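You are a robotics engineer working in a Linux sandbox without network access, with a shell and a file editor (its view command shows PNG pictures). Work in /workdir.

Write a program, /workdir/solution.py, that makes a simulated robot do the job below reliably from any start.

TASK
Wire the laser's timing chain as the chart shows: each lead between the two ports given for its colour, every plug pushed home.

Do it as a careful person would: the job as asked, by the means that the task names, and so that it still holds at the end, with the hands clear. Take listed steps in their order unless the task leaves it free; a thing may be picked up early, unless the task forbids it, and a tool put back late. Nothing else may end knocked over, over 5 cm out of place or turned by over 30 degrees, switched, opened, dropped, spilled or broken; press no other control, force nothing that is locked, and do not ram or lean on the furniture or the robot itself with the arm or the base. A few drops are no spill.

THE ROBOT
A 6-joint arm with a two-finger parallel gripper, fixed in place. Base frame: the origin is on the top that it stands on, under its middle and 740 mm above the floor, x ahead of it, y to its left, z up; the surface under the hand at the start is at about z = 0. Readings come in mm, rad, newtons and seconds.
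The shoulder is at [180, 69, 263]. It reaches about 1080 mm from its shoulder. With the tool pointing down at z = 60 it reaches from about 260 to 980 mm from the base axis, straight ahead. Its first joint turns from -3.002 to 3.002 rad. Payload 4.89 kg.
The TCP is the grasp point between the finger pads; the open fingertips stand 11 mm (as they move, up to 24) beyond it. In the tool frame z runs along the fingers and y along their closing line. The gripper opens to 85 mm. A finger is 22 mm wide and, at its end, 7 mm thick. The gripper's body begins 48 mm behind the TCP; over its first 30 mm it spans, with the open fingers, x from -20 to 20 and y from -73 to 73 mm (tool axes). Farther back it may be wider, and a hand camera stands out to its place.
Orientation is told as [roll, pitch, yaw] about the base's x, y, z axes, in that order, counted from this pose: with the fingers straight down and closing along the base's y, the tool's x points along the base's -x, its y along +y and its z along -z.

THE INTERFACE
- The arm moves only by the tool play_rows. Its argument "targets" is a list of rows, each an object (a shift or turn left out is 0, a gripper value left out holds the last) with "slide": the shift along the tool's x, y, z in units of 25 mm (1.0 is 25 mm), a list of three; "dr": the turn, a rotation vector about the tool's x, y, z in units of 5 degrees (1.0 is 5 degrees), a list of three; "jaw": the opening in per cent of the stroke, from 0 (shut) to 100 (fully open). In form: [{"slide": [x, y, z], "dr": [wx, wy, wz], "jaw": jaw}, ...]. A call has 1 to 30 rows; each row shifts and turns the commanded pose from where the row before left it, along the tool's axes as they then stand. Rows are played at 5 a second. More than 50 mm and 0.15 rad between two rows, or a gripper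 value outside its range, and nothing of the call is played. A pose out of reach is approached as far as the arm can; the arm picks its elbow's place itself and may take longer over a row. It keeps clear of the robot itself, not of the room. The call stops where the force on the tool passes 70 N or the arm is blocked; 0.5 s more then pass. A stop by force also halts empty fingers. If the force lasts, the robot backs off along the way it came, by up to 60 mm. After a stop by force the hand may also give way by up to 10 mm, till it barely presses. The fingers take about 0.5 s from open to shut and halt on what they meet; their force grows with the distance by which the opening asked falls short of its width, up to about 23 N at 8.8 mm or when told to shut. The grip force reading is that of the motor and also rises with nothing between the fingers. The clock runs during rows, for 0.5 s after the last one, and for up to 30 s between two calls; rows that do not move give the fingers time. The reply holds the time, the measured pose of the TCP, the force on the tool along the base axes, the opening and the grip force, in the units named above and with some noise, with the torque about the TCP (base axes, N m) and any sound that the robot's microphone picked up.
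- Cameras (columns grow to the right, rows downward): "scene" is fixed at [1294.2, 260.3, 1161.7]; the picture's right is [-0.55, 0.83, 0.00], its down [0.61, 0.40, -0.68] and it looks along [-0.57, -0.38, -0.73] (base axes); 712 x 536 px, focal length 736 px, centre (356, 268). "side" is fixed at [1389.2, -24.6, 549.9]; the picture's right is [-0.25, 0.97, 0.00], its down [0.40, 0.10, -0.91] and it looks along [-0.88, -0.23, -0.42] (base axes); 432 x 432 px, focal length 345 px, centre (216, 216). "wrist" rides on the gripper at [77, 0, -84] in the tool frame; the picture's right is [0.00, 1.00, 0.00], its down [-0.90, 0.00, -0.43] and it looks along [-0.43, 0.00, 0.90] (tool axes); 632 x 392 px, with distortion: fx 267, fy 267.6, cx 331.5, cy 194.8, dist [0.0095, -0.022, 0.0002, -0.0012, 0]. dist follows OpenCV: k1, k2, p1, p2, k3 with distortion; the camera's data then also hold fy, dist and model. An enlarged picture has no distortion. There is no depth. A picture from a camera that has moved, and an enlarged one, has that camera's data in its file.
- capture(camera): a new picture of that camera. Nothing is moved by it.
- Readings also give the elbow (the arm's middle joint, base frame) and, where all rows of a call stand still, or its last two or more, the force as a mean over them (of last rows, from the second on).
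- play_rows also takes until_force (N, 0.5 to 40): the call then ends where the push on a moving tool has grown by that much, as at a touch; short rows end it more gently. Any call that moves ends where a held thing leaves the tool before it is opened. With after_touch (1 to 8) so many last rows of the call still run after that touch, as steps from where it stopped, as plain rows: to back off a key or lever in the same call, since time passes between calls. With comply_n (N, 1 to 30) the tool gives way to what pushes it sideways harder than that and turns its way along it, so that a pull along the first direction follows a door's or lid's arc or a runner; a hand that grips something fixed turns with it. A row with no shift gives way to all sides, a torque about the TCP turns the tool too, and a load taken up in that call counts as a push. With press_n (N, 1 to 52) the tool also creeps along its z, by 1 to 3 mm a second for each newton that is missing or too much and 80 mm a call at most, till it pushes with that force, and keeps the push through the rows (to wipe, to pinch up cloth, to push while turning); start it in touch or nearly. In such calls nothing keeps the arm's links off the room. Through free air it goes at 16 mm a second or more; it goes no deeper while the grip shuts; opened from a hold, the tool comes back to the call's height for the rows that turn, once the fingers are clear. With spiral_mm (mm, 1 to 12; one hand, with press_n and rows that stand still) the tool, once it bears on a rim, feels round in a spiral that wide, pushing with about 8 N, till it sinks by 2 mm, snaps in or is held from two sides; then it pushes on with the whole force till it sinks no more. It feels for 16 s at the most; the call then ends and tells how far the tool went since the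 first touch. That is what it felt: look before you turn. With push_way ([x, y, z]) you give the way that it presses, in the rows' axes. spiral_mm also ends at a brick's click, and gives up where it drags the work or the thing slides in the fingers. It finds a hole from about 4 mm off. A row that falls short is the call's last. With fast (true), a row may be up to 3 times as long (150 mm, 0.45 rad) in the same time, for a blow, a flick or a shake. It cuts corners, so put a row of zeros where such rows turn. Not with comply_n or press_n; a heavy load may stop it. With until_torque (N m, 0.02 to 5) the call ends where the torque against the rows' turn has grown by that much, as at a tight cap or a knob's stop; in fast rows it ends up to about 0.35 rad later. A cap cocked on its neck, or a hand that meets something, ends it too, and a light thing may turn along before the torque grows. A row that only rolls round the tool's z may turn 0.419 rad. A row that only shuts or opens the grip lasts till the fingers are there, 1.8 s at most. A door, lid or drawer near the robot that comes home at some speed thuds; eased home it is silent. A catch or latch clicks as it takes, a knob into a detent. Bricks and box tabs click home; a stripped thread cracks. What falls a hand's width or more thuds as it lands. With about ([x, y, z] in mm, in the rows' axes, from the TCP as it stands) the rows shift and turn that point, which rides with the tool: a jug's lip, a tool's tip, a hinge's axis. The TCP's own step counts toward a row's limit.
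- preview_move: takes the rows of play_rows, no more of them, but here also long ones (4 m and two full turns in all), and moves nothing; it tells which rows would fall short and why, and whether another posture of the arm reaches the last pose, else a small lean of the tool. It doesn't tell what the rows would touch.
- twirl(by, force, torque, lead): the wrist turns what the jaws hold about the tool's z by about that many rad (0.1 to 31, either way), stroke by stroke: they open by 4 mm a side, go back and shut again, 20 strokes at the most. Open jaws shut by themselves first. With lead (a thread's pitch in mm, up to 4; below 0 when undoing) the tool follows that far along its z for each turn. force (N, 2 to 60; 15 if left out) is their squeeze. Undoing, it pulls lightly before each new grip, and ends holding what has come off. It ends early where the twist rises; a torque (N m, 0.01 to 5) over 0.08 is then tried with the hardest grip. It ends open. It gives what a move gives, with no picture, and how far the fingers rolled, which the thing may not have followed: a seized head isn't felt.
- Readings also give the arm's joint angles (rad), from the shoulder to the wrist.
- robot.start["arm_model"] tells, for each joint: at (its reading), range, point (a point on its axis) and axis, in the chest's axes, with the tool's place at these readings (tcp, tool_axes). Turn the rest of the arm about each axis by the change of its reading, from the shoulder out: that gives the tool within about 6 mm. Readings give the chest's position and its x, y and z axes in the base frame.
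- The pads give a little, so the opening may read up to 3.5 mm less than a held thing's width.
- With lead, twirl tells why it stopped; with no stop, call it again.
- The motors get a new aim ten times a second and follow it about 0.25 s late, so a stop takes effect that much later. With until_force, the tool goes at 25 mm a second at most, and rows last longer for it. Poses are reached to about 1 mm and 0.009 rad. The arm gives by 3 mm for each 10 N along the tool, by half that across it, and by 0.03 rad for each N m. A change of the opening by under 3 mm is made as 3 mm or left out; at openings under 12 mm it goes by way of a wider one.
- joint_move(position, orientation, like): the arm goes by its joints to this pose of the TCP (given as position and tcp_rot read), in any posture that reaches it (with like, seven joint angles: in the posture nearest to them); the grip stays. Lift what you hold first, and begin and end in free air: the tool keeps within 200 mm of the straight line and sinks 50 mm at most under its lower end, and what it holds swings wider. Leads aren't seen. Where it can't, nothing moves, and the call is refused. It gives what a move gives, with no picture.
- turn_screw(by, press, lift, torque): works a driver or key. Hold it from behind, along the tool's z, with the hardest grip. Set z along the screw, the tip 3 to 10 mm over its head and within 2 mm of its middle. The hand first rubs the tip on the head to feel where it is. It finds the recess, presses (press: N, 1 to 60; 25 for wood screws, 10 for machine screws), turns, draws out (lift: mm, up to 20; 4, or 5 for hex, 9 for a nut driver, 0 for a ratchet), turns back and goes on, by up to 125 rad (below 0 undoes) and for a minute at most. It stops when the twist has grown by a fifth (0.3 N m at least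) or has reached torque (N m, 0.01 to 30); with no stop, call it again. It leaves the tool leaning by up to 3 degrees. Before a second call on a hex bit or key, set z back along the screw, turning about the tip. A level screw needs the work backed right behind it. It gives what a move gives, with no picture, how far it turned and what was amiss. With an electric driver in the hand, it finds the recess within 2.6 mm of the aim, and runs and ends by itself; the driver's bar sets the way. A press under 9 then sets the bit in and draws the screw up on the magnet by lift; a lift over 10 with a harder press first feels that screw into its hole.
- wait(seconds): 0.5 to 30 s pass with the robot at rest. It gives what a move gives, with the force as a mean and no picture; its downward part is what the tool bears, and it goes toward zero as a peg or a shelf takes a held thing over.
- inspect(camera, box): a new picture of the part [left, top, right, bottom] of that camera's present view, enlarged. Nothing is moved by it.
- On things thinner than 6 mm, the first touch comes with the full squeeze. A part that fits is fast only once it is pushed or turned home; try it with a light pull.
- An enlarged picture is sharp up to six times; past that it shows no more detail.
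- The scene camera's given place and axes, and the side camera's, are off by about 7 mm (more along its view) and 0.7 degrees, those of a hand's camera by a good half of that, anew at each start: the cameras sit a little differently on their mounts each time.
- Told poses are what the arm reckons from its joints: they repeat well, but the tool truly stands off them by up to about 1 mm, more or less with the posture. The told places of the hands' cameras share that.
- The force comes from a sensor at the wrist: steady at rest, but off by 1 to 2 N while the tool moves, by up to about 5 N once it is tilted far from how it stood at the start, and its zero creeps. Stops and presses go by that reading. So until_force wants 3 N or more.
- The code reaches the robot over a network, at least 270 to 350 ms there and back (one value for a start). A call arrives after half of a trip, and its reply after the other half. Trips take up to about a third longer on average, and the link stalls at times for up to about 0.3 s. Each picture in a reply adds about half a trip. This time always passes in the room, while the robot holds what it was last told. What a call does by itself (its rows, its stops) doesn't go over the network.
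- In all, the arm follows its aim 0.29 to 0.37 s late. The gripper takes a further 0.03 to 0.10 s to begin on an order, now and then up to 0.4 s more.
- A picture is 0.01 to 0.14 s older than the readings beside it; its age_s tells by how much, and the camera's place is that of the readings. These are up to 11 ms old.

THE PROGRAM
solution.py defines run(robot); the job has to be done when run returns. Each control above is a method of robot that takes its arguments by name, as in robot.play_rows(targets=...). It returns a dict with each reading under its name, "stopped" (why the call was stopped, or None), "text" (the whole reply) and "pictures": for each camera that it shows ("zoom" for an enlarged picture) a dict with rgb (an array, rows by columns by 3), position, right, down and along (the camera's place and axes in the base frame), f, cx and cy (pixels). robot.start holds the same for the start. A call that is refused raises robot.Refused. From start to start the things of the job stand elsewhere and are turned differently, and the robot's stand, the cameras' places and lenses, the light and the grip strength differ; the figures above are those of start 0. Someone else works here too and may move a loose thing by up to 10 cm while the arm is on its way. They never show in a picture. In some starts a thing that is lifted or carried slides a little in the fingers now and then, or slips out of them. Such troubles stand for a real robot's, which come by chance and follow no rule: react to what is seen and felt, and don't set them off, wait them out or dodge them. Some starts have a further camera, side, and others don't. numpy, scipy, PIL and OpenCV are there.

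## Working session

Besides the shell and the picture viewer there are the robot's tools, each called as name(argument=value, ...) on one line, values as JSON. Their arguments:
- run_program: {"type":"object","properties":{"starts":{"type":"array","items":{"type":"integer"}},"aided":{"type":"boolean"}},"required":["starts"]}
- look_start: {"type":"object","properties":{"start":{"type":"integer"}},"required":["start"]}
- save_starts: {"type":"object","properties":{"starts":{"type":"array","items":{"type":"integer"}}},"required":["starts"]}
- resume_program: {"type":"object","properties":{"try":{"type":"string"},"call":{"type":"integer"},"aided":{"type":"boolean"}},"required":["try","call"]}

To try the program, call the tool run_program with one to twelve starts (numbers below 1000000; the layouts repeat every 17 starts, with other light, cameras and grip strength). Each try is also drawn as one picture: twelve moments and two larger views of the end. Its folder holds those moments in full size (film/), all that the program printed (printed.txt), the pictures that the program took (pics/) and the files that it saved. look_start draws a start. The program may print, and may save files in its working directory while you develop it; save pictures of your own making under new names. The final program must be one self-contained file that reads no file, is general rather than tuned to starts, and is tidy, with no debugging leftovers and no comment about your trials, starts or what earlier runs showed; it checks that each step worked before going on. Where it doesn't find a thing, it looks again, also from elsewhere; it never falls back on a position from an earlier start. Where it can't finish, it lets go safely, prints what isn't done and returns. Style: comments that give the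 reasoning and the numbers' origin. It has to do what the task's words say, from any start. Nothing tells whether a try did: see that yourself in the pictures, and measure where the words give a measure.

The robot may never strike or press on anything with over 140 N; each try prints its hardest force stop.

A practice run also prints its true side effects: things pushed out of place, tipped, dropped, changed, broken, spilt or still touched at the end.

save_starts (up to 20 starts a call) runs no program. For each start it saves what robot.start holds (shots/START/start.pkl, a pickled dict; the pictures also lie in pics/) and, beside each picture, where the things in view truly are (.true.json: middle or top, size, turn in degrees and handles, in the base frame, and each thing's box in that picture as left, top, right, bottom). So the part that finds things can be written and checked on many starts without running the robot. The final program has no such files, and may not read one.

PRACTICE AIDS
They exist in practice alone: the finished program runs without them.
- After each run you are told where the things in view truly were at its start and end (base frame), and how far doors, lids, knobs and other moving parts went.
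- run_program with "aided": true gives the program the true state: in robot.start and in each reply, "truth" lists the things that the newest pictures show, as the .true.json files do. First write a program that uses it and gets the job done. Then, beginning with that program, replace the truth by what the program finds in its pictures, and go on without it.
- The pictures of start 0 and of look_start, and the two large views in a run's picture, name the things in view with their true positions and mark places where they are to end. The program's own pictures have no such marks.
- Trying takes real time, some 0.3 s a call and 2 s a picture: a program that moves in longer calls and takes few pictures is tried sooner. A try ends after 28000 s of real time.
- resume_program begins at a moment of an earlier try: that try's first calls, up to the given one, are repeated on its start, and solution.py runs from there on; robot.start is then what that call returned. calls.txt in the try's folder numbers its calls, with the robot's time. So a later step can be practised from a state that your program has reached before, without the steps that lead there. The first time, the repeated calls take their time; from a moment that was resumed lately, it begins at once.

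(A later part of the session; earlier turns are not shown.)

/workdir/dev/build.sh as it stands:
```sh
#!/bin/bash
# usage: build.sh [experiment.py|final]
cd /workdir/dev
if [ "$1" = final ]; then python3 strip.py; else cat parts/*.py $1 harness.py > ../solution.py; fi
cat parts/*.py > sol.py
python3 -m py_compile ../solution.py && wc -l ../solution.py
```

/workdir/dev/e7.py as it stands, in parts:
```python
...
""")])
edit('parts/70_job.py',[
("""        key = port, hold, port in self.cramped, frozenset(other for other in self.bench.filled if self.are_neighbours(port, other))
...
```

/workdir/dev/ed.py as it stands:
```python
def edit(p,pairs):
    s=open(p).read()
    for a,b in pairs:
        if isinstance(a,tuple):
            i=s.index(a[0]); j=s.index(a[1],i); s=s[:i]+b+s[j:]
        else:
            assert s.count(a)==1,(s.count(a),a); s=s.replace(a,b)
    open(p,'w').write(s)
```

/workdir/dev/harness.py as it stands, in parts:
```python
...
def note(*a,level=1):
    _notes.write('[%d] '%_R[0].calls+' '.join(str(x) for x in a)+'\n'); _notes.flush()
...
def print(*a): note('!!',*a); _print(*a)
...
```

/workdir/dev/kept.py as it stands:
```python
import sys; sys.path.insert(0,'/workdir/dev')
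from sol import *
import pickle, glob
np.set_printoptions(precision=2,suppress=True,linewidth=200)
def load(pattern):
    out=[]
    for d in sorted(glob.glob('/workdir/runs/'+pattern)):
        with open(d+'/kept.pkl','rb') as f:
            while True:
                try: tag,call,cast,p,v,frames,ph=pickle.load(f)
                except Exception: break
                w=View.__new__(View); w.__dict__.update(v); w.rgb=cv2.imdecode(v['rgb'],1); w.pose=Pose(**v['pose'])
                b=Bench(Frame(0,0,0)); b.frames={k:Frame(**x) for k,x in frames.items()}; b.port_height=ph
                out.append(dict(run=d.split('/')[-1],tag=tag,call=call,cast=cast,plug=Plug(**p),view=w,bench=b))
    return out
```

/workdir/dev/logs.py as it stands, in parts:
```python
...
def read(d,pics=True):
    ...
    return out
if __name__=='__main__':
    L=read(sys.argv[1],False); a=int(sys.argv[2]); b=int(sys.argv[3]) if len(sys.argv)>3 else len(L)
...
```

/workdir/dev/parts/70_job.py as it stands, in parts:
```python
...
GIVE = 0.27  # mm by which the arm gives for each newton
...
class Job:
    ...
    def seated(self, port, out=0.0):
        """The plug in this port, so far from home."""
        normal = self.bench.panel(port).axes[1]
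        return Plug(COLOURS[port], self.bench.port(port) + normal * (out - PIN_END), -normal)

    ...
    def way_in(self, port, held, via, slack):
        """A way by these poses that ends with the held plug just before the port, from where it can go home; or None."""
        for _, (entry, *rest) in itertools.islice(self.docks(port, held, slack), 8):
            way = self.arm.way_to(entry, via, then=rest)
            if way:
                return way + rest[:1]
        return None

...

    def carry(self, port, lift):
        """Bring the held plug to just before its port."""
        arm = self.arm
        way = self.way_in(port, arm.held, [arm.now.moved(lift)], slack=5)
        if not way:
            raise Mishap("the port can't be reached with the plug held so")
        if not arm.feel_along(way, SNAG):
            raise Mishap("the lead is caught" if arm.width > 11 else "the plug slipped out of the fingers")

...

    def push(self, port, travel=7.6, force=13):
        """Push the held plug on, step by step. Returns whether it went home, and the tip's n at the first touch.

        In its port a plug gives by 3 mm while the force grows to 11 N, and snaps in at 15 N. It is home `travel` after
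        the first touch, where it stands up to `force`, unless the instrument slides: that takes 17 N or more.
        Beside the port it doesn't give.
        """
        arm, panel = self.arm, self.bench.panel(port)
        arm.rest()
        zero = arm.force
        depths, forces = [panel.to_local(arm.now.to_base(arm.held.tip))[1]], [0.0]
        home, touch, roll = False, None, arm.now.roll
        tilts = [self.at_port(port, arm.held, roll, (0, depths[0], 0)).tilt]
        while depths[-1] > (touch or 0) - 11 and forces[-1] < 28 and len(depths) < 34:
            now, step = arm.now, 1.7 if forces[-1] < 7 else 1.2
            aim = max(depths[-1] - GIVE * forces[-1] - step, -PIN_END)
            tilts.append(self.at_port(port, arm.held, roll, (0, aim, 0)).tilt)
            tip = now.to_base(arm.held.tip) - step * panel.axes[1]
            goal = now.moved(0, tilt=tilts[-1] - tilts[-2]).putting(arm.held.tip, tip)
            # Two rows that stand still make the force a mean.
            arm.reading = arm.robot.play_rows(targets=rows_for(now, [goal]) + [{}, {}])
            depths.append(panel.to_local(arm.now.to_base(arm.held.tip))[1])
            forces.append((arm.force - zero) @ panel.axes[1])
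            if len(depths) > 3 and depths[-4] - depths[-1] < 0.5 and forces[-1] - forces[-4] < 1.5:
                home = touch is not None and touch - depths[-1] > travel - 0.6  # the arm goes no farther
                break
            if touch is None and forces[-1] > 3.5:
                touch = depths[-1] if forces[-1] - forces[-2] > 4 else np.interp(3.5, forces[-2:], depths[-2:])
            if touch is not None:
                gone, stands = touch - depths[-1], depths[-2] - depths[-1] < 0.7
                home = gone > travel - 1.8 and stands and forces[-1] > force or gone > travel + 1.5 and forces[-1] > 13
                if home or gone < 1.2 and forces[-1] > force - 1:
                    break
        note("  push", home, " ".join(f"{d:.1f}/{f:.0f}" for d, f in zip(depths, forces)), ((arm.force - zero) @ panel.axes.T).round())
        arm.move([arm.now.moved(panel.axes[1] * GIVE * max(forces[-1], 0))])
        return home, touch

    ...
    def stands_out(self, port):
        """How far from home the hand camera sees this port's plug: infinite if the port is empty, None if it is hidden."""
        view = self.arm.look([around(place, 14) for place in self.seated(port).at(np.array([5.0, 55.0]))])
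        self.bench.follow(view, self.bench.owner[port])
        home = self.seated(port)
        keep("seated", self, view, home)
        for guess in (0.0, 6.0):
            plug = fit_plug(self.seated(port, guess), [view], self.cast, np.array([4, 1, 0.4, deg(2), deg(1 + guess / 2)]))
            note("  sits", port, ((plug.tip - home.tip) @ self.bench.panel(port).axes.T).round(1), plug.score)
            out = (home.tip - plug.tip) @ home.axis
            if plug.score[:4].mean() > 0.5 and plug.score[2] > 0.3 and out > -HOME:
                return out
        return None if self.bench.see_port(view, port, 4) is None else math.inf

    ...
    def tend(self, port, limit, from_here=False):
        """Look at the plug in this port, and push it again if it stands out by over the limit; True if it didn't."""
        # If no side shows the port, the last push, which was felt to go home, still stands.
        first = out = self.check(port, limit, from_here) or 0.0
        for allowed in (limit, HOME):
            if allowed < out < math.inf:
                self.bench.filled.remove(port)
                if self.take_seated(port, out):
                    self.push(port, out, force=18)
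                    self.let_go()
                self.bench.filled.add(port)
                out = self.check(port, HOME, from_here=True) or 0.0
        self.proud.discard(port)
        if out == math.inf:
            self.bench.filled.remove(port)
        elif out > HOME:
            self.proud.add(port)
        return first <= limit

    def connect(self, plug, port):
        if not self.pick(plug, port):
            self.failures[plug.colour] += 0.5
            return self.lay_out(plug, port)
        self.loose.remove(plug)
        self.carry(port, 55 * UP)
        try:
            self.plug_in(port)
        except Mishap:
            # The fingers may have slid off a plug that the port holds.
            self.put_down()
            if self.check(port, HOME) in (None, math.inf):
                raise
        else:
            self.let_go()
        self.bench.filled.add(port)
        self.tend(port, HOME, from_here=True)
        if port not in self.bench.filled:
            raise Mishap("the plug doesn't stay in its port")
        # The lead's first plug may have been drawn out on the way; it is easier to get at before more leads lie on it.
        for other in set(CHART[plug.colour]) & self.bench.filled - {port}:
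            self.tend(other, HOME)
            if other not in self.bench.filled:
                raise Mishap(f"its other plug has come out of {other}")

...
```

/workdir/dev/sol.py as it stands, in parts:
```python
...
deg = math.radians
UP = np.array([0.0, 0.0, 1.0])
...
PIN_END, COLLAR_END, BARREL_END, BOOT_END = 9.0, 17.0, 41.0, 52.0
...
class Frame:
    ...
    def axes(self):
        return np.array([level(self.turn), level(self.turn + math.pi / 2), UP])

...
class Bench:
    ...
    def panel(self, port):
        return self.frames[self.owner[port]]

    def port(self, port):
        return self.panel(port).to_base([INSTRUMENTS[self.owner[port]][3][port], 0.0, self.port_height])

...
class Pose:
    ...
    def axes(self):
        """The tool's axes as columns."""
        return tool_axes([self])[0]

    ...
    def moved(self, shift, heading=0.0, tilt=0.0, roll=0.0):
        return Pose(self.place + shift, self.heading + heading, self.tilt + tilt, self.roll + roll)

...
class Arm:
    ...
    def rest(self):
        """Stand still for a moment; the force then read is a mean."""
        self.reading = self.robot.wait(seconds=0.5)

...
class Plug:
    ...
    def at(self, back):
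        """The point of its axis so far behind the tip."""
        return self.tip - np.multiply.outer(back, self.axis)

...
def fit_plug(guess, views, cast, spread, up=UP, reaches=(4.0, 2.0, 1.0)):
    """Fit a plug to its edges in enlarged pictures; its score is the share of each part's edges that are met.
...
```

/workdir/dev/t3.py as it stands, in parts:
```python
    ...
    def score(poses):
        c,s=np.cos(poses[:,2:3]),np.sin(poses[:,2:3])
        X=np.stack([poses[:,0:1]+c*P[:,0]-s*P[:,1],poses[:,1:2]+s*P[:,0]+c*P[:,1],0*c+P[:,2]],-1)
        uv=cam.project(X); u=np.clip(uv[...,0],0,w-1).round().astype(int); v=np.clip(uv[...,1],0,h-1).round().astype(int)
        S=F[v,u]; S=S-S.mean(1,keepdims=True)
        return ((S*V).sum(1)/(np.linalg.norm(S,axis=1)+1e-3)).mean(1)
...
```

```bash
cd /workdir/dev; cat > t53.py <<'E'
from kept import *
import logs,os,pickle,sol
from multiprocessing import Pool
def one(run):
    try: ks=[k for k in load(run) if k['tag']=='seated']; L=logs.read(run,False)
    except Exception as e: return []
    out=[]
    for k in ks:
        home=k['plug']; v=k['view']; rep=L[k['call']][2]
        true=None
        for t in rep.get('truth',[]) if isinstance(rep,dict) else []:
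            if t['name']==home.colour+' plug' and math.dist(t['centre'],home.at(26.))<16: true=(home.at(26.)-t['centre'])@home.axis
        fits=[]
        for g in (0.,4.,8.):
            p=fit_plug(replace(home,tip=home.tip-g*home.axis),[v],k['cast'],np.array([4,1,0.4,deg(2),deg(1+g/2)]))
            fits.append(((home.tip-p.tip)@home.axis,p.score))
        out.append((run,k['call'],home.colour,true,fits))
    return out
if __name__=='__main__':
    runs=[r for r in sorted(os.listdir('../runs')) if r[:3] in ('033','034','035','036','038','039')]
    with Pool(2) as p: R=sum(p.map(one,runs),[])
    pickle.dump(R,open('t53.pkl','wb')); print(len(R))
E
export OMP_NUM_THREADS=1 OPENBLAS_NUM_THREADS=1; time python3 t53.py; cat > t54.py <<'E'
import pickle,numpy as np
np.set_printoptions(precision=1,suppress=True,linewidth=200)
R=pickle.load(open('t53.pkl','rb'))
def ok(f): return f[1][:4].mean()>0.5 and f[1][2]>0.3 and f[0]>-2.2
n=0
for run,call,col,true,fits in R:
    best=max(fits,key=lambda f:f[1].sum())
    old=next((f for f in fits if ok(f)),None)
    weak=best[1][3:].mean()<0.5
    if (true is not None and true>2.5) or (ok(best) and best[0]>2.2) or (old is not None and abs(old[0]-best[0])>1.5) or (ok(best) and weak):
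        print(run[:3],run[9:],call,col,None if true is None else round(true,1),' | '.join(f"{f[0]:.1f} {''.join(str(min(9,int(s*10))) for s in f[1])}" for f in fits))
print(sum(not ok(max(f,key=lambda f:f[1].sum())) for *_,f in R),'not ok of',len(R))
E
python3 t54.py
```

```text
1056
034 24 222 blue None 0.1 6590000 | 0.1 6590000 | 7.6 2100000
034 24 452 blue None 0.4 7590000 | 0.4 7590000 | 7.4 3100000
034 41 256 blue None -0.3 7590000 | -0.3 7590000 | 7.8 3100000
034 41 514 blue None 0.1 6590000 | 0.2 7590000 | 7.5 3100000
034 7 224 blue None 0.1 5590000 | 0.1 6590000 | 6.8 3010000
034 7 456 blue None 0.2 5590000 | 0.2 6590000 | 7.6 2100000
035 53 157 blue None -1.0 9909999 | 4.2 9941001 | 4.5 7953010
035 58 235 blue None -0.7 6590000 | -0.7 6590000 | 7.8 3100000
035 58 612 white 2.4 2.5 9999988 | 2.4 9999988 | 9.4 7702011
035 58 614 white 2.4 3.3 9999998 | 3.2 9999998 | 3.2 9999998
035 58 636 blue None -0.5 7590000 | -0.4 6590000 | 7.0 3100000
035 58 658 blue None -0.4 7590000 | -0.4 7590000 | 9.2 2100000
035 70 158 blue None 0.5 9929999 | 2.6 9938909 | 4.6 8963211
035 75 221 blue None 0.4 7590000 | 0.4 7590000 | 7.4 3100000
035 75 443 blue None -0.1 6590000 | -0.1 6590000 | 7.7 3000000
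036 53 157 blue None -0.6 9909989 | 1.1 9919909 | 4.1 8854310
036 55 626 blue None -0.3 9929908 | -0.8 9929978 | 3.4 8734010
036 58 227 blue None -0.4 6690000 | -0.4 7690000 | 4.8 5310000
036 58 557 blue None -0.2 6590000 | -0.2 5590000 | 4.2 4310001
036 87 138 blue None -0.9 9919989 | -0.4 9919849 | 5.9 6664000
036 92 254 blue None -0.8 6690001 | 3.6 5320000 | 9.9 2010001
036 92 506 blue None -0.8 8590000 | 3.8 5420011 | 6.8 4210000
038 2013 255 blue None -1.9 7690000 | 5.9 3200000 | 7.5 3110000
038 2013 473 orange -4.0 -3.1 9999999 | 4.5 7733210 | 9.8 4432442
038 2013 477 orange -4.0 -3.0 9999918 | 4.7 6843001 | 8.4 5642321
038 3016 306 blue None -0.9 4690000 | -0.9 3690000 | 7.8 3000000
038 3016 604 blue None -1.2 8690000 | -1.2 8690000 | 7.6 3200000
038 3033 241 blue None -2.0 8790000 | 3.0 5400000 | 7.7 3200000
038 3033 520 blue None -1.8 8790000 | 3.1 5400000 | 7.6 3200000
039 3011 629 white 4.7 -4.2 9730009 | 7.6 9999798 | 7.6 9999898
039 3011 632 white 4.7 -1.2 9572000 | 6.6 9995989 | 6.6 9996889
039 3011 657 white 4.7 -0.9 9572000 | 6.7 9995989 | 6.7 9895989
039 3016 254 blue None 0.4 8790000 | 0.4 7790000 | 7.4 4300000
039 3016 614 blue None 0.2 5790000 | 0.3 6690000 | 7.4 4000000
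039 3050 410 blue None 0.2 7590000 | 0.2 7590000 | 7.5 3000000
039 3050 664 blue None -0.2 6690000 | -0.3 7690000 | 7.4 3100000
183 not ok of 1056
real	2m5.013s
user	3m47.977s
sys	0m0.593s
```

```bash
cd /workdir/dev; cat > t54.py <<'E'
import pickle,numpy as np
np.set_printoptions(precision=1,suppress=True,linewidth=200)
R=pickle.load(open('t53.pkl','rb'))
def ok(f): return f[1][:2].mean()>0.4 and max(f[1][2],f[1][4:].mean())>0.65 and f[1].sum()>2
for gs in ((0,1,2),(0,1),(0,2)):
    E=[];no=0;bad=[]
    for run,call,col,true,fits in R:
        b=max([fits[i] for i in gs],key=lambda f:f[1].sum())
        if not ok(b): no+=1; continue
        e=b[0]-(true or 0); E.append(e)
        if abs(e)>2.3 or b[0]>2.2: bad.append(f"{run[:3]}/{run[9:]}:{call} {col} t={None if true is None else round(true,1)} {b[0]:.1f} {''.join(str(min(9,int(s*10))) for s in b[1])}")
    print(gs,no,np.percentile(E,[1,50,99])); 
    if gs==(0,1,2): print('\n'.join(bad))
from collections import Counter
print(Counter(''.join(str(min(3,int(s*4))) for s in max(f,key=lambda f:f[1].sum())[1]) for *_,f in R if not ok(max(f,key=lambda f:f[1].sum()))).most_common(12))
E
python3 t54.py
```

```text
(0, 1, 2) 120 [-1.9 -0.   1.9]
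035/58:612 white t=2.4 2.4 9999988
035/58:614 white t=2.4 3.3 9999998
036/361:157 red t=-2.0 0.4 9997699
036/361:393 white t=-1.8 0.7 9996788
036/39:498 blue t=None -2.4 9998988
038/2013:555 blue t=None -2.4 9990622
039/3011:629 white t=4.7 7.6 9999898
039/3011:632 white t=4.7 6.6 9996889
039/3011:657 white t=4.7 6.7 9995989
(0, 1) 120 [-1.9 -0.   1.9]
(0, 2) 121 [-1.9  0.   1.9]
[('0000000', 69), ('0010000', 15), ('0030000', 12), ('0020000', 4), ('0010010', 3), ('3001012', 2), ('3002001', 2), ('3002011', 1), ('1010000', 1), ('0110000', 1), ('1020000', 1), ('3001111', 1)]
```

```bash
cd /workdir/dev; cat > e8.py <<'E'
from ed import edit
edit('parts/70_job.py',[
(('''    def push(self, port, travel=7.6, force=13):''','''        arm, panel = self.arm, self.bench.panel(port)
        arm.rest()'''),
'''    def push(self, port, travel=7.6, stuck=12):
        """Push the held plug on, step by step. Returns whether it went home, and the tip's n at the first touch.

        In its port a plug gives by 3 mm while the force grows to 11 N, snaps in at 15 N, and is home `travel` after the
        first touch. Beside the port it doesn't give, and is left at the force `stuck`.
        """
'''),
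('''        home, touch, roll = False, None, arm.now.roll
''','''        home, touch, gone, roll = False, None, -math.inf, arm.now.roll
'''),
('''            now, step = arm.now, 1.7 if forces[-1] < 7 else 1.2
            aim = max(depths[-1] - GIVE * forces[-1] - step, -PIN_END)
''','''            # An instrument may slide from 17 N on, so the steps get shorter toward the end.
            step = 1.7 if forces[-1] < 7 else 1.2 if gone < travel - 1.8 or forces[-1] < 12 else 0.7
            now, aim = arm.now, max(depths[-1] - GIVE * forces[-1] - step, -PIN_END)
'''),
('''                home = touch is not None and touch - depths[-1] > travel - 0.6  # the arm goes no farther
''','''                home = gone > travel - 0.6  # the arm goes no farther
'''),
(('''                gone, stands = touch - depths[-1]''','''                    break
        note("  push"'''),
'''                gone = touch - depths[-1]
                home = forces[-1] > 15 and gone > travel - 1.8 and (depths[-2] - depths[-1] < 0.7 or gone > travel + 1.5)
                if home or forces[-1] > stuck and gone < 1.2:
'''),
("self.push(port, out, force=18)","self.push(port, out, stuck=20)"),
(('''        for guess in (0.0, 6.0):''','''        return None if self.bench.see_port'''),
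'''        # A plug that stands out may pass for one that is home if its collar is taken for its barrel, so the best fit counts.
        plug = max((fit_plug(self.seated(port, out), [view], self.cast, np.array([4, 1, 0.4, deg(2), deg(1 + out / 2)]))
                    for out in (0.0, 4.0, 8.0)), key=lambda plug: plug.score.sum())
        note("  sits", port, ((plug.tip - home.tip) @ self.bench.panel(port).axes.T).round(1), plug.score)
        # The barrel's sides have to be met, and its front or its rear.
        if plug.score[:2].mean() > 0.4 and max(plug.score[2], plug.score[4:].mean()) > 0.65:
            return (home.tip - plug.tip) @ home.axis
'''),
])
E
python3 e8.py; ./build.sh empty.py; grep -B4 "can't be reached" ../runs/039_start3011/notes.txt ../runs/039_start3050/notes.txt | cut -c20-200; grep costs ../runs/039_start3011/notes.txt
```

```text
2019 ../solution.py
11/notes.txt-[489]   laying [-126.  306.   25.] to [-153.  209.   27.] -28 skew 0 r 2.0 set()
11/notes.txt-[498] == white E [-119.  185.] 57 0.86 
11/notes.txt-[503]   measured [ 375.5 -169.2    5.8] 1.0 2 [1.   1.   0.77 1.   1.   1.   0.93]
11/notes.txt-[505]   hold Hold(tilt=16, back=38, sink=5.5) 0 0
11/notes.txt:[526] !! white lead to E: the port can't be reached with the plug held so

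50/notes.txt-[330]   sits D [ 0.3 -0.6  0.1] [1.   1.   1.   0.92 0.85 0.86 0.86]
50/notes.txt-[332] == blue TRIG [262. 296.] 150 0.97 
50/notes.txt-[336]   measured [808.   -9.    5.9] 0.6 2 [0.91 1.   0.96 1.   0.92 1.   1.  ]
50/notes.txt-[337]   hold Hold(tilt=17, back=32.5, sink=2.4) 0 0
50/notes.txt:[343] !! blue lead to TRIG: the port can't be reached with the plug held so

50/notes.txt-[353]   laying [263. 294.  25.] to [288. 188.  27.] -28 skew 0 r 6.5 set()
50/notes.txt-[362] == blue TRIG [291. 189.] 117 0.98 
50/notes.txt-[366]   measured [ 835.9 -116.     5.4] 0.8 2 [0.91 1.   1.   1.   0.92 1.   1.  ]
50/notes.txt-[367]   hold Hold(tilt=17, back=32.5, sink=2.4) 0 0
50/notes.txt:[373] !! blue lead to TRIG: the port can't be reached with the plug held so
[36] costs {'TRIG': 18.1, 'CH 2': 11.5, 'MONITOR': 1.0, 'CH 1': 3.0} {'CH 2': {'TRIG'}}
```

```bash
cd /workdir/dev; python3 logs.py 039_start3011 504 528 | cut -c1-230; python3 logs.py 039_start3050 336 344 | cut -c1-260;  python3 logs.py 039_start3050 371 374 | cut -c1-260
```

```text
504 preview 3 every row is in reach
505 preview 9 every row is in reach
506 preview 3 every row is in reach
507 play_rows 1 {} t 1017.9 [371.2, -166.7, 67.8] [-0.005, -0.292, -0.59] F [-1.7, 0.1, 1.4] w 18.9  {}
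508 play_rows 1 {'until_force': 6.0} t 1020.5 [371.5, -165.8, 26.6] [0.004, -0.302, -0.593] F [-1.4, -0.1, 1.4] w 18.9  {}
509 play_rows 1 {} t 1021.9 [371.5, -165.7, 26.6] [0.004, -0.302, -0.593] F [-1.7, -0.3, 1.2] w 12.9  {}
510 play_rows 1 {} t 1023.1 [371.3, -165.7, 30.2] [0.004, -0.302, -0.593] F [-1.4, -0.4, 1.0] w 12.9  {}
511 preview 10 would fall short: row 1, 2 (row 1: the arm would meet the robot's body; short by 3.0 mm and 0.0 rad; another posture of the arm reaches the last pose)
512 preview 10 would fall short: row 1, 2 (row 1: the arm would meet the robot's body; short by 3.0 mm and 0.0 rad; another posture of the arm reaches the last pose)
513 preview 10 would fall short: row 1, 2 (row 1: the arm would meet the robot's body; short by 3.0 mm and 0.0 rad; another posture of the arm reaches the last pose)
514 preview 10 would fall short: row 1, 2 (row 1: the arm would meet the robot's body; short by 3.0 mm and 0.0 rad; another posture of the arm reaches the last pose)
515 preview 10 would fall short: row 1, 2 (row 1: the arm would meet the robot's body; short by 3.0 mm and 0.0 rad; another posture of the arm reaches the last pose)
516 preview 10 would fall short: row 1, 2 (row 1: the arm would meet the robot's body; short by 3.0 mm and 0.0 rad; another posture of the arm reaches the last pose)
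517 preview 11 would fall short: row 1, 2 (row 1: the arm would meet the robot's body; short by 3.0 mm and 0.0 rad; another posture of the arm reaches the last pose)
518 preview 11 would fall short: row 1, 2 (row 1: the arm would meet the robot's body; short by 3.0 mm and 0.0 rad; another posture of the arm reaches the last pose)
519 preview 11 would fall short: row 1, 2 (row 1: the arm would meet the robot's body; short by 3.0 mm and 0.0 rad; another posture of the arm reaches the last pose)
520 preview 11 would fall short: row 1, 2 (row 1: the arm would meet the robot's body; short by 3.0 mm and 0.0 rad; another posture of the arm reaches the last pose)
521 preview 11 would fall short: row 1, 2 (row 1: the arm would meet the robot's body; short by 3.0 mm and 0.0 rad; another posture of the arm reaches the last pose)
522 preview 11 would fall short: row 1, 2 (row 1: the arm would meet the robot's body; short by 3.0 mm and 0.0 rad; another posture of the arm reaches the last pose)
523 preview 11 would fall short: row 1, 2 (row 1: the arm would meet the robot's body; short by 3.0 mm and 0.0 rad; another posture of the arm reaches the last pose)
524 preview 11 would fall short: row 1, 2 (row 1: the arm would meet the robot's body; short by 3.0 mm and 0.0 rad; another posture of the arm reaches the last pose)
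525 preview 11 would fall short: row 1, 2 (row 1: the arm would meet the robot's body; short by 3.0 mm and 0.0 rad; another posture of the arm reaches the last pose)
526 preview 11 would fall short: row 1, 2 (row 1: the arm would meet the robot's body; short by 3.0 mm and 0.0 rad; another posture of the arm reaches the last pose)
527 play_rows 1 {} t 1029.7 [371.3, -165.8, 30.2] [0.004, -0.302, -0.593] F [-1.4, -0.1, 1.3] w 18.9  {}
336 inspect {'camera': 'wrist', 'box': [222, 85, 434, 216]}
337 preview 26 every row is in reach
338 play_rows 1 {} t 675.2 [807.8, -9.3, 70.6] [-0.003, -0.307, 1.051] F [-0.3, 0.1, 0.3] w 18.9  {}
339 play_rows 1 {'until_force': 6.0} t 677.7 [807.8, -9.0, 30.2] [-0.003, -0.307, 1.051] F [0.2, 0.1, 0.7] w 18.9  {}
340 play_rows 1 {} t 679.0 [808.0, -9.2, 30.4] [0.004, -0.311, 1.049] F [0.1, 0.2, 1.0] w 12.7  {}
341 play_rows 1 {} t 680.2 [807.7, -9.1, 33.9] [0.005, -0.311, 1.049] F [-0.1, -0.7, -0.2] w 12.7  {}
342 preview 27 would fall short: row 25, 26 (row 25: the arm would meet the robot's body; short by 4.0 mm and 0.0 rad; another posture of the arm reaches the last pose)
343 preview 27 would fall short: row 25, 26 (row 25: the arm would meet the robot's body; short by 4.0 mm and 0.0 rad; another posture of the arm reaches the last pose)
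371 play_rows 1 {} t 738.3 [835.1, -115.8, 33.7] [0.0, -0.316, 0.455] F [0.0, 0.5, -0.3] w 12.7  {}
372 preview 24 would fall short: row 23 (row 23: the arm would meet the robot's body; short by 10.0 mm and 0.035 rad; another posture of the arm reaches the last pose)
373 preview 24 would fall short: row 23 (row 23: the arm would meet the robot's body; short by 10.0 mm and 0.035 rad; another posture of the arm reaches the last pose)
```

```bash
cd /workdir/dev; cat > e8.py <<'E'
from ed import edit
edit('parts/70_job.py',[
('''    def carry(self, port, lift):
        """Bring the held plug to just before its port."""
        arm = self.arm
        way = self.way_in(port, arm.held, [arm.now.moved(lift)], slack=5)
''','''    def carry(self, port, *shifts):
        """Bring the held plug to just before its port, beginning with the first of these shifts that will do."""
        arm = self.arm
        way = next(filter(None, (self.way_in(port, arm.held, [arm.now.moved(shift)], slack=5) for shift in shifts)), None)
'''),
("self.carry(port, 55 * UP)","self.carry(port, 55 * UP, 35 * UP)"),
])
E
python3 e8.py; ./build.sh empty.py; cp -r parts old/parts_v34
```

```text
2019 ../solution.py
```

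run_program(starts=[3011,3028,3010,3012,3014,3015,3017,3021,3022,3023,3024,3025], aided=true)

```text
start 3011: the program ran to its end; ended at 1110 s after 609 calls; force stops 0; side effects: none; picture: runs/040_start3011/film.png
truly, at the start (base frame, mm): green lead middle [699.0, 75.0, 3.0]; green plug middle [556.0, 2.0, 7.0], turned -45.0 degrees; green plug middle [581.0, -33.0, 7.0], turned 114.0 degrees; white lead middle [254.0, -31.0, 3.0]; white plug middle [414.0, -33.0, 7.0], turned 90.0 degrees; white plug middle [407.0, -76.0, 7.0], turned -108.0 degrees; red lead middle [648.0, -178.0, 3.0]; red plug middle [490.0, -152.0, 7.0], turned -82.0 degrees; red plug middle [489.0, -195.0, 7.0], turned 78.0 degrees; orange lead middle [167.0, -181.0, 3.0]; orange plug middle [320.0, -132.0, 7.0], turned 109.0 degrees; orange plug middle [327.0, -175.0, 7.0], turned -89.0 degrees; yellow lead middle [726.0, -287.0, 3.0]; yellow plug middle [576.0, -256.0, 7.0], turned -103.0 degrees; yellow plug middle [563.0, -297.0, 7.0], turned 69.0 degrees; blue lead middle [192.0, -314.0, 3.0]
truly, at the end (base frame, mm): green lead middle [407.0, -203.0, 19.0]; green plug middle [320.0, -338.0, 40.0], turned -175.0 degrees; green plug middle [495.0, -338.0, 40.0], turned 42.0 degrees; white lead middle [266.0, -218.0, 14.0]; white plug middle [105.0, -338.0, 40.0], turned 0.0 degrees; white plug middle [405.0, -338.0, 39.0], turned 49.0 degrees; red lead middle [672.0, -198.0, 16.0]; red plug middle [765.0, -338.0, 40.0], turned 174.0 degrees; red plug middle [585.0, -338.0, 40.0], turned 164.0 degrees; orange lead middle [159.0, -228.0, 16.0]; orange plug middle [260.0, -338.0, 40.0], turned -30.0 degrees; orange plug middle [160.0, -338.0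, 40.0], turned 0.0 degrees; yellow lead middle [636.0, -205.0, 16.0]; yellow plug middle [705.0, -338.0, 40.0], turned 21.0 degrees; yellow plug middle [540.0, -338.0, 40.0], turned 3.0 degrees; blue lead middle [249.0, -258.0, 16.0]
white lead to E: the port can't be reached with the plug held so
orange lead to CH 1: the lead is caught
All twelve plugs are home.
real 910 s, cpu 99 s

start 3028: the program ran to its end; ended at 904 s after 500 calls; force stops 0; side effects: none; picture: runs/040_start3028/film.png
truly, at the start (base frame, mm): green lead middle [699.0, 75.0, 3.0]; green plug middle [556.0, 2.0, 7.0], turned -45.0 degrees; green plug middle [581.0, -33.0, 7.0], turned 114.0 degrees; white lead middle [254.0, -31.0, 3.0]; white plug middle [414.0, -33.0, 7.0], turned 90.0 degrees; white plug middle [407.0, -76.0, 7.0], turned -108.0 degrees; red lead middle [648.0, -178.0, 3.0]; red plug middle [490.0, -152.0, 7.0], turned -82.0 degrees; red plug middle [489.0, -195.0, 7.0], turned 78.0 degrees; orange lead middle [167.0, -181.0, 3.0]; orange plug middle [320.0, -132.0, 7.0], turned 109.0 degrees; orange plug middle [327.0, -175.0, 7.0], turned -89.0 degrees; yellow lead middle [726.0, -287.0, 3.0]; yellow plug middle [576.0, -256.0, 7.0], turned -103.0 degrees; yellow plug middle [563.0, -297.0, 7.0], turned 69.0 degrees; blue lead middle [192.0, -314.0, 3.0]
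truly, at the end (base frame, mm): green lead middle [409.0, -200.0, 20.0]; green plug middle [320.0, -338.0, 40.0], turned 173.0 degrees; green plug middle [495.0, -338.0, 40.0], turned 34.0 degrees; white lead middle [253.0, -241.0, 20.0]; white plug middle [106.0, -339.0, 40.0], turned -1.0 degrees; white plug middle [405.0, -338.0, 40.0], turned 174.0 degrees; red lead middle [672.0, -199.0, 16.0]; red plug middle [765.0, -338.0, 40.0], turned 0.0 degrees; red plug middle [585.0, -338.0, 40.0], turned 28.0 degrees; orange lead middle [206.0, -189.0, 15.0]; orange plug middle [161.0, -339.0, 40.0], turned 1.0 degrees; orange plug middle [260.0, -338.0, 40.0], turned 165.0 degrees; yellow lead middle [638.0, -204.0, 15.0]; yellow plug middle [705.0, -338.0, 39.0], turned 111.0 degrees; yellow plug middle [540.0, -338.0, 39.0], turned 4.0 degrees; blue lead middle [249.0, -261.0, 16.0]
All twelve plugs are home.
real 752 s, cpu 64 s

start 3010: the program ran to its end; ended at 858 s after 461 calls; force stops 0; side effects: none; picture: runs/040_start3010/film.png
truly, at the start (base frame, mm): green lead middle [839.0, -145.0, 3.0]; green plug middle [678.0, -124.0, 7.0], turned 82.0 degrees; green plug middle [683.0, -163.0, 7.0], turned 92.0 degrees; white lead middle [343.0, -104.0, 3.0]; white plug middle [496.0, -59.0, 7.0], turned 107.0 degrees; white plug middle [503.0, -101.0, 7.0], turned -91.0 degrees; red lead middle [674.0, -97.0, 4.0]; red plug middle [531.0, -165.0, 7.0], turned -52.0 degrees; red plug middle [556.0, -200.0, 7.0], turned -52.0 degrees; orange lead middle [290.0, -264.0, 4.0]; orange plug middle [453.0, -244.0, 6.0], turned 95.0 degrees; orange plug middle [443.0, -293.0, 6.0], turned 87.0 degrees; yellow lead middle [735.0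, -253.0, 3.0]; yellow plug middle [582.0, -308.0, 7.0], turned -62.0 degrees; yellow plug middle [605.0, -344.0, 7.0], turned 115.0 degrees; blue lead middle [221.0, -283.0, 3.0]
truly, at the end (base frame, mm): green lead middle [464.0, -237.0, 15.0]; green plug middle [370.0, -388.0, 40.0], turned 173.0 degrees; green plug middle [545.0, -388.0, 39.0], turned 161.0 degrees; white lead middle [306.0, -274.0, 19.0]; white plug middle [155.0, -388.0, 40.0], turned 0.0 degrees; white plug middle [455.0, -388.0, 40.0], turned 5.0 degrees; red lead middle [718.0, -257.0, 19.0]; red plug middle [815.0, -388.0, 40.0], turned 176.0 degrees; red plug middle [635.0, -388.0, 40.0], turned 71.0 degrees; orange lead middle [204.0, -270.0, 14.0]; orange plug middle [210.0, -388.0, 40.0], turned 2.0 degrees; orange plug middle [310.0, -388.0, 40.0], turned 3.0 degrees; yellow lead middle [683.0, -252.0, 14.0]; yellow plug middle [755.0, -388.0, 39.0], turned 68.0 degrees; yellow plug middle [590.0, -388.0, 40.0], turned 157.0 degrees; blue lead middle [292.0, -320.0, 22.0]
All twelve plugs are home.
real 732 s, cpu 63 s

start 3012: the program ran to its end; ended at 957 s after 513 calls; force stops 0; side effects: none; picture: runs/040_start3012/film.png
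truly, at the start (base frame, mm): green lead middle [815.0, -238.0, 4.0]; green plug middle [672.0, -173.0, 6.0], turned 82.0 degrees; green plug middle [655.0, -211.0, 7.0], turned 115.0 degrees; white lead middle [232.0, -221.0, 3.0]; white plug middle [361.0, -119.0, 7.0], turned 98.0 degrees; white plug middle [377.0, -163.0, 7.0], turned -44.0 degrees; red lead middle [782.0, -227.0, 4.0]; red plug middle [623.0, -255.0, 6.0], turned 105.0 degrees; red plug middle [637.0, -293.0, 6.0], turned 109.0 degrees; orange lead middle [268.0, -179.0, 4.0]; orange plug middle [424.0, -218.0, 7.0], turned 70.0 degrees; orange plug middle [408.0, -258.0, 7.0], turned 75.0 degrees; yellow lead middle [697.0, -332.0, 3.0]; yellow plug middle [539.0, -303.0, 7.0], turned -56.0 degrees; yellow plug middle [558.0, -341.0, 7.0], turned 111.0 degrees; blue lead middle [270.0, -402.0, 3.0]
truly, at the end (base frame, mm): green lead middle [505.0, -361.0, 18.0]; green plug middle [370.0, -438.0, 40.0], turned 0.0 degrees; green plug middle [545.0, -438.0, 40.0], turned 179.0 degrees; white lead middle [269.0, -326.0, 22.0]; white plug middle [152.0, -411.0, 40.0], turned 8.0 degrees; white plug middle [455.0, -438.0, 40.0], turned 179.0 degrees; red lead middle [743.0, -315.0, 15.0]; red plug middle [815.0, -438.0, 40.0], turned 175.0 degrees; red plug middle [635.0, -438.0, 40.0], turned 176.0 degrees; orange lead middle [245.0, -306.0, 19.0]; orange plug middle [207.0, -414.0, 40.0], turned -3.0 degrees; orange plug middle [310.0, -438.0, 40.0], turned 104.0 degrees; yellow lead middle [752.0, -391.0, 15.0]; yellow plug middle [755.0, -438.0, 40.0], turned 7.0 degrees; yellow plug middle [590.0, -438.0, 40.0], turned 132.0 degrees; blue lead middle [299.0, -359.0, 16.0]
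white lead to E: the fingers came down on something
white lead to CH 2: the fingers came down on something
All twelve plugs are home.
real 783 s, cpu 61 s

start 3014: the program ran to its end; ended at 1019 s after 548 calls; force stops 0; side effects: none; picture: runs/040_start3014/film.png
truly, at the start (base frame, mm): green lead middle [700.0, 5.0, 3.0]; green plug middle [553.0, -59.0, 7.0], turned -49.0 degrees; green plug middle [575.0, -96.0, 7.0], turned 111.0 degrees; white lead middle [300.0, -70.0, 3.0]; white plug middle [461.0, -39.0, 6.0], turned 93.0 degrees; white plug middle [456.0, -83.0, 6.0], turned 93.0 degrees; red lead middle [723.0, -288.0, 4.0]; red plug middle [592.0, -187.0, 7.0], turned -116.0 degrees; red plug middle [584.0, -222.0, 7.0], turned 105.0 degrees; orange lead middle [336.0, -149.0, 3.0]; orange plug middle [486.0, -205.0, 6.0], turned -114.0 degrees; orange plug middle [466.0, -242.0, 6.0], turned -118.0 degrees; yellow lead middle [656.0, -285.0, 3.0]; yellow plug middle [492.0, -301.0, 7.0], turned -72.0 degrees; yellow plug middle [511.0, -344.0, 7.0], turned 97.0 degrees; blue lead middle [248.0, -324.0, 3.0]
truly, at the end (base frame, mm): green lead middle [461.0, -237.0, 14.0]; green plug middle [370.0, -388.0, 40.0], turned 177.0 degrees; green plug middle [545.0, -388.0, 40.0], turned 156.0 degrees; white lead middle [303.0, -273.0, 23.0]; white plug middle [155.0, -388.0, 40.0], turned 177.0 degrees; white plug middle [455.0, -388.0, 40.0], turned 13.0 degrees; red lead middle [776.0, -270.0, 19.0]; red plug middle [818.0, -345.0, 40.0], turned 180.0 degrees; red plug middle [635.0, -388.0, 41.0], turned -177.0 degrees; orange lead middle [266.0, -240.0, 14.0]; orange plug middle [210.0, -388.0, 40.0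], turned 177.0 degrees; orange plug middle [310.0, -388.0, 40.0], turned 177.0 degrees; yellow lead middle [717.0, -275.0, 15.0]; yellow plug middle [758.0, -345.0, 40.0], turned 94.0 degrees; yellow plug middle [590.0, -388.0, 40.0], turned 119.0 degrees; blue lead middle [300.0, -297.0, 25.0]
blue lead to TRIG: the lead is caught
red lead to A: the fingers came down on something
red lead to A: the fingers came down on something
All twelve plugs are home.
real 844 s, cpu 84 s

start 3015: the program ran to its end; ended at 903 s after 472 calls; force stops 0; side effects: none; picture: runs/040_start3015/film.png
truly, at the start (base frame, mm): green lead middle [694.0, -33.0, 3.0]; green plug middle [536.0, -63.0, 7.0], turned -62.0 degrees; green plug middle [550.0, -103.0, 7.0], turned 98.0 degrees; white lead middle [318.0, -193.0, 3.0]; white plug middle [473.0, -145.0, 7.0], turned 108.0 degrees; white plug middle [476.0, -188.0, 7.0], turned -86.0 degrees; red lead middle [774.0, -193.0, 3.0]; red plug middle [616.0, -171.0, 7.0], turned -80.0 degrees; red plug middle [615.0, -214.0, 7.0], turned 79.0 degrees; orange lead middle [235.0, -254.0, 3.0]; orange plug middle [382.0, -191.0, 7.0], turned 106.0 degrees; orange plug middle [394.0, -234.0, 7.0], turned -88.0 degrees; yellow lead middle [699.0, -356.0, 3.0]; yellow plug middle [560.0, -276.0, 7.0], turned -102.0 degrees; yellow plug middle [544.0, -315.0, 7.0], turned 57.0 degrees; blue lead middle [185.0, -364.0, 3.0]
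truly, at the end (base frame, mm): green lead middle [461.0, -237.0, 16.0]; green plug middle [370.0, -388.0, 40.0], turned -179.0 degrees; green plug middle [545.0, -388.0, 40.0], turned 42.0 degrees; white lead middle [305.0, -272.0, 20.0]; white plug middle [155.0, -388.0, 39.0], turned 20.0 degrees; white plug middle [455.0, -388.0, 40.0], turned 12.0 degrees; red lead middle [726.0, -250.0, 18.0]; red plug middle [815.0, -388.0, 40.0], turned 179.0 degrees; red plug middle [635.0, -388.0, 40.0], turned 172.0 degrees; orange lead middle [214.0, -255.0, 16.0]; orange plug middle [210.0, -388.0, 40.0], turned 51.0 degrees; orange plug middle [310.0, -388.0, 40.0], turned 52.0 degrees; yellow lead middle [684.0, -252.0, 14.0]; yellow plug middle [755.0, -388.0, 40.0], turned 152.0 degrees; yellow plug middle [590.0, -388.0, 40.0], turned 145.0 degrees; blue lead middle [302.0, -303.0, 23.0]
All twelve plugs are home.
real 741 s, cpu 62 s

start 3017: the program ran to its end; ended at 901 s after 491 calls; force stops 0; side effects: none; picture: runs/040_start3017/film.png
truly, at the start (base frame, mm): green lead middle [591.0, -154.0, 3.0]; green plug middle [451.0, -231.0, 7.0], turned -43.0 degrees; green plug middle [477.0, -266.0, 7.0], turned 116.0 degrees; white lead middle [243.0, -65.0, 3.0]; white plug middle [395.0, -115.0, 7.0], turned 67.0 degrees; white plug middle [380.0, -149.0, 7.0], turned -152.0 degrees; red lead middle [810.0, -188.0, 3.0]; red plug middle [652.0, -213.0, 7.0], turned 140.0 degrees; red plug middle [664.0, -254.0, 7.0], turned 114.0 degrees; orange lead middle [355.0, -51.0, 3.0]; orange plug middle [503.0, -114.0, 7.0], turned 108.0 degrees; orange plug middle [481.0, -151.0, 7.0], turned 71.0 degrees; yellow lead middle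 [730.0, -201.0, 3.0]; yellow plug middle [590.0, -277.0, 6.0], turned 127.0 degrees; yellow plug middle [614.0, -312.0, 6.0], turned 129.0 degrees; blue lead middle [220.0, -288.0, 3.0]
truly, at the end (base frame, mm): green lead middle [462.0, -237.0, 15.0]; green plug middle [370.0, -388.0, 40.0], turned 178.0 degrees; green plug middle [545.0, -388.0, 40.0], turned 5.0 degrees; white lead middle [312.0, -242.0, 19.0]; white plug middle [455.0, -388.0, 40.0], turned 4.0 degrees; white plug middle [156.0, -372.0, 41.0], turned -166.0 degrees; red lead middle [764.0, -268.0, 15.0]; red plug middle [818.0, -373.0, 40.0], turned 0.0 degrees; red plug middle [635.0, -388.0, 40.0], turned 22.0 degrees; orange lead middle [253.0, -234.0, 15.0]; orange plug middle [211.0, -375.0, 40.0], turned 174.0 degrees; orange plug middle [310.0, -388.0, 39.0], turned 25.0 degrees; yellow lead middle [698.0, -261.0, 14.0]; yellow plug middle [757.0, -373.0, 40.0], turned 74.0 degrees; yellow plug middle [590.0, -388.0, 40.0], turned 175.0 degrees; blue lead middle [303.0, -293.0, 18.0]
blue lead to TRIG: the fingers came down on something
white lead to E: the fingers came down on something
All twelve plugs are home.
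real 748 s, cpu 72 s

start 3021: the program ran to its end; ended at 936 s after 472 calls; force stops 0; side effects: none; picture: runs/040_start3021/film.png
truly, at the start (base frame, mm): green lead middle [715.0, -38.0, 3.0]; green plug middle [570.0, -106.0, 7.0], turned -47.0 degrees; green plug middle [593.0, -142.0, 7.0], turned 112.0 degrees; white lead middle [314.0, -124.0, 3.0]; white plug middle [474.0, -134.0, 7.0], turned 88.0 degrees; white plug middle [465.0, -177.0, 7.0], turned -110.0 degrees; red lead middle [605.0, -308.0, 3.0]; red plug middle [455.0, -365.0, 7.0], turned -51.0 degrees; red plug middle [475.0, -403.0, 7.0], turned 108.0 degrees; orange lead middle [297.0, -326.0, 3.0]; orange plug middle [421.0, -224.0, 7.0], turned 131.0 degrees; orange plug middle [444.0, -261.0, 7.0], turned -69.0 degrees; yellow lead middle [761.0, -370.0, 3.0]; yellow plug middle [601.0, -366.0, 7.0], turned -73.0 degrees; yellow plug middle [606.0, -409.0, 7.0], turned 86.0 degrees; blue lead middle [172.0, -384.0, 3.0]
truly, at the end (base frame, mm): green lead middle [540.0, -332.0, 18.0]; green plug middle [370.0, -438.0, 40.0], turned 175.0 degrees; green plug middle [545.0, -438.0, 40.0], turned 165.0 degrees; white lead middle [308.0, -320.0, 21.0]; white plug middle [154.0, -421.0, 40.0], turned -2.0 degrees; white plug middle [455.0, -438.0, 40.0], turned 16.0 degrees; red lead middle [682.0, -318.0, 16.0]; red plug middle [815.0, -438.0, 40.0], turned 178.0 degrees; red plug middle [635.0, -438.0, 40.0], turned 173.0 degrees; orange lead middle [242.0, -295.0, 14.0]; orange plug middle [209.0, -425.0, 40.0], turned 2.0 degrees; orange plug middle [310.0, -438.0, 40.0], turned 4.0 degrees; yellow lead middle [674.0, -303.0, 13.0]; yellow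 plug middle [755.0, -438.0, 40.0], turned 178.0 degrees; yellow plug middle [590.0, -438.0, 39.0], turned 6.0 degrees; blue lead middle [302.0, -351.0, 24.0]
All twelve plugs are home.
real 809 s, cpu 95 s

start 3022: the program ran to its end; ended at 944 s after 514 calls; force stops 0; side effects: none; picture: runs/040_start3022/film.png
truly, at the start (base frame, mm): green lead middle [830.0, -71.0, 3.0]; green plug middle [679.0, -18.0, 7.0], turned -91.0 degrees; green plug middle [670.0, -60.0, 7.0], turned 68.0 degrees; white lead middle [216.0, -215.0, 3.0]; white plug middle [330.0, -102.0, 7.0], turned 142.0 degrees; white plug middle [356.0, -136.0, 7.0], turned -155.0 degrees; red lead middle [737.0, -236.0, 3.0]; red plug middle [601.0, -202.0, 7.0], turned -121.0 degrees; red plug middle [577.0, -237.0, 7.0], turned 48.0 degrees; orange lead middle [300.0, -188.0, 5.0]; orange plug middle [463.0, -190.0, 7.0], turned 127.0 degrees; orange plug middle [444.0, -229.0, 7.0], turned -126.0 degrees; yellow lead middle [824.0, -317.0, 3.0]; yellow plug middle [679.0, -263.0, 7.0], turned -112.0 degrees; yellow plug middle [662.0, -301.0, 7.0], turned 62.0 degrees; blue lead middle [201.0, -362.0, 3.0]
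truly, at the end (base frame, mm): green lead middle [460.0, -250.0, 20.0]; green plug middle [370.0, -388.0, 40.0], turned 163.0 degrees; green plug middle [545.0, -388.0, 40.0], turned 180.0 degrees; white lead middle [278.0, -314.0, 20.0]; white plug middle [155.0, -388.0, 39.0], turned 163.0 degrees; white plug middle [455.0, -388.0, 40.0], turned 70.0 degrees; red lead middle [742.0, -313.0, 15.0]; red plug middle [816.0, -364.0, 40.0], turned 109.0 degrees; red plug middle [635.0, -388.0, 40.0], turned 7.0 degrees; orange lead middle [190.0, -280.0, 19.0]; orange plug middle [210.0, -388.0, 40.0], turned 12.0 degrees; orange plug middle [310.0, -388.0, 40.0], turned 171.0 degrees; yellow lead middle [713.0, -351.0, 12.0]; yellow plug middle [757.0, -375.0, 40.0], turned 14.0 degrees; yellow plug middle [590.0, -388.0, 40.0], turned 77.0 degrees; blue lead middle [284.0, -342.0, 17.0]
All twelve plugs are home.
real 743 s, cpu 63 s

start 3023: the program ran to its end; ended at 902 s after 481 calls; force stops 0; side effects: none; picture: runs/040_start3023/film.png
truly, at the start (base frame, mm): green lead middle [752.0, -150.0, 3.0]; green plug middle [595.0, -122.0, 7.0], turned -82.0 degrees; green plug middle [593.0, -165.0, 7.0], turned 77.0 degrees; white lead middle [171.0, -192.0, 3.0]; white plug middle [330.0, -172.0, 7.0], turned 99.0 degrees; white plug middle [329.0, -215.0, 7.0], turned -107.0 degrees; red lead middle [823.0, -338.0, 3.0]; red plug middle [665.0, -308.0, 7.0], turned -80.0 degrees; red plug middle [663.0, -350.0, 7.0], turned -80.0 degrees; orange lead middle [303.0, -137.0, 3.0]; orange plug middle [463.0, -125.0, 7.0], turned 96.0 degrees; orange plug middle [461.0, -168.0, 7.0], turned -103.0 degrees; yellow lead middle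 [691.0, -398.0, 3.0]; yellow plug middle [552.0, -318.0, 7.0], turned -79.0 degrees; yellow plug middle [536.0, -358.0, 7.0], turned 33.0 degrees; blue lead middle [312.0, -246.0, 3.0]
truly, at the end (base frame, mm): green lead middle [461.0, -300.0, 20.0]; green plug middle [370.0, -438.0, 40.0], turned 177.0 degrees; green plug middle [545.0, -438.0, 40.0], turned 21.0 degrees; white lead middle [261.0, -378.0, 16.0]; white plug middle [155.0, -438.0, 40.0], turned 180.0 degrees; white plug middle [455.0, -438.0, 40.0], turned 173.0 degrees; red lead middle [702.0, -284.0, 16.0]; red plug middle [811.0, -405.0, 40.0], turned -170.0 degrees; red plug middle [635.0, -438.0, 40.0], turned -1.0 degrees; orange lead middle [255.0, -289.0, 15.0]; orange plug middle [210.0, -438.0, 40.0], turned 8.0 degrees; orange plug middle [310.0, -438.0, 40.0], turned 156.0 degrees; yellow lead middle [741.0, -387.0, 13.0]; yellow plug middle [753.0, -421.0, 40.0], turned 18.0 degrees; yellow plug middle [590.0, -438.0, 40.0], turned 14.0 degrees; blue lead middle [279.0, -405.0, 16.0]
All twelve plugs are home.
real 720 s, cpu 67 s

start 3024: the program ran to its end; ended at 993 s after 494 calls; force stops 0; side effects: none; picture: runs/040_start3024/film.png
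truly, at the start (base frame, mm): green lead middle [808.0, -109.0, 3.0]; green plug middle [648.0, -106.0, 7.0], turned -73.0 degrees; green plug middle [653.0, -149.0, 7.0], turned 86.0 degrees; white lead middle [327.0, -195.0, 3.0]; white plug middle [438.0, -78.0, 7.0], turned 134.0 degrees; white plug middle [463.0, -114.0, 7.0], turned -54.0 degrees; red lead middle [617.0, -251.0, 3.0]; red plug middle [474.0, -256.0, 7.0], turned -102.0 degrees; red plug middle [462.0, -297.0, 7.0], turned 67.0 degrees; orange lead middle [316.0, -153.0, 4.0]; orange plug middle [475.0, -173.0, 7.0], turned -90.0 degrees; orange plug middle [458.0, -235.0, 7.0], turned 84.0 degrees; yellow lead middle [710.0, -276.0, 3.0]; yellow plug middle [550.0, -290.0, 7.0], turned -73.0 degrees; yellow plug middle [560.0, -332.0, 7.0], turned 92.0 degrees; blue lead middle [225.0, -315.0, 3.0]
truly, at the end (base frame, mm): green lead middle [526.0, -286.0, 32.0]; green plug middle [370.0, -388.0, 40.0], turned -180.0 degrees; green plug middle [545.0, -388.0, 39.0], turned 131.0 degrees; white lead middle [298.0, -285.0, 23.0]; white plug middle [155.0, -388.0, 40.0], turned 1.0 degrees; white plug middle [455.0, -388.0, 40.0], turned 2.0 degrees; red lead middle [663.0, -270.0, 35.0]; red plug middle [813.0, -369.0, 40.0], turned -172.0 degrees; red plug middle [635.0, -388.0, 40.0], turned 30.0 degrees; orange lead middle [254.0, -239.0, 16.0]; orange plug middle [210.0, -388.0, 40.0], turned 10.0 degrees; orange plug middle [310.0, -388.0, 40.0], turned 147.0 degrees; yellow lead middle [641.0, -248.0, 18.0]; yellow plug middle [754.0, -378.0, 39.0], turned 79.0 degrees; yellow plug middle [590.0, -388.0, 39.0], turned 50.0 degrees; blue lead middle [287.0, -355.0, 16.0]
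red lead to LAMP: the fingers came down on something
All twelve plugs are home.
real 799 s, cpu 60 s

start 3025: the program ran to its end; ended at 881 s after 467 calls; force stops 0; side effects: none; picture: runs/040_start3025/film.png
truly, at the start (base frame, mm): green lead middle [681.0, -130.0, 3.0]; green plug middle [521.0, -119.0, 7.0], turned -76.0 degrees; green plug middle [524.0, -162.0, 7.0], turned 83.0 degrees; white lead middle [384.0, -107.0, 3.0]; white plug middle [500.0, 4.0, 7.0], turned 135.0 degrees; white plug middle [525.0, -31.0, 7.0], turned -63.0 degrees; red lead middle [730.0, -226.0, 3.0]; red plug middle [571.0, -206.0, 7.0], turned -79.0 degrees; red plug middle [571.0, -249.0, 7.0], turned 80.0 degrees; orange lead middle [332.0, -262.0, 3.0]; orange plug middle [462.0, -263.0, 7.0], turned 131.0 degrees; orange plug middle [485.0, -300.0, 7.0], turned -69.0 degrees; yellow lead middle [713.0, -315.0, 3.0]; yellow plug middle [553.0, -323.0, 7.0], turned -69.0 degrees; yellow plug middle [561.0, -365.0, 7.0], turned 90.0 degrees; blue lead middle [219.0, -375.0, 3.0]
truly, at the end (base frame, mm): green lead middle [460.0, -237.0, 14.0]; green plug middle [370.0, -388.0, 40.0], turned 175.0 degrees; green plug middle [545.0, -388.0, 40.0], turned 20.0 degrees; white lead middle [302.0, -282.0, 21.0]; white plug middle [155.0, -388.0, 40.0], turned 166.0 degrees; white plug middle [455.0, -388.0, 40.0], turned 176.0 degrees; red lead middle [732.0, -254.0, 16.0]; red plug middle [819.0, -384.0, 40.0], turned 3.0 degrees; red plug middle [635.0, -388.0, 40.0], turned 12.0 degrees; orange lead middle [290.0, -252.0, 16.0]; orange plug middle [210.0, -388.0, 39.0], turned 108.0 degrees; orange plug middle [310.0, -388.0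, 40.0], turned 165.0 degrees; yellow lead middle [695.0, -260.0, 16.0]; yellow plug middle [759.0, -385.0, 40.0], turned 6.0 degrees; yellow plug middle [590.0, -388.0, 40.0], turned 1.0 degrees; blue lead middle [290.0, -358.0, 16.0]
All twelve plugs are home.
real 730 s, cpu 62 s
```

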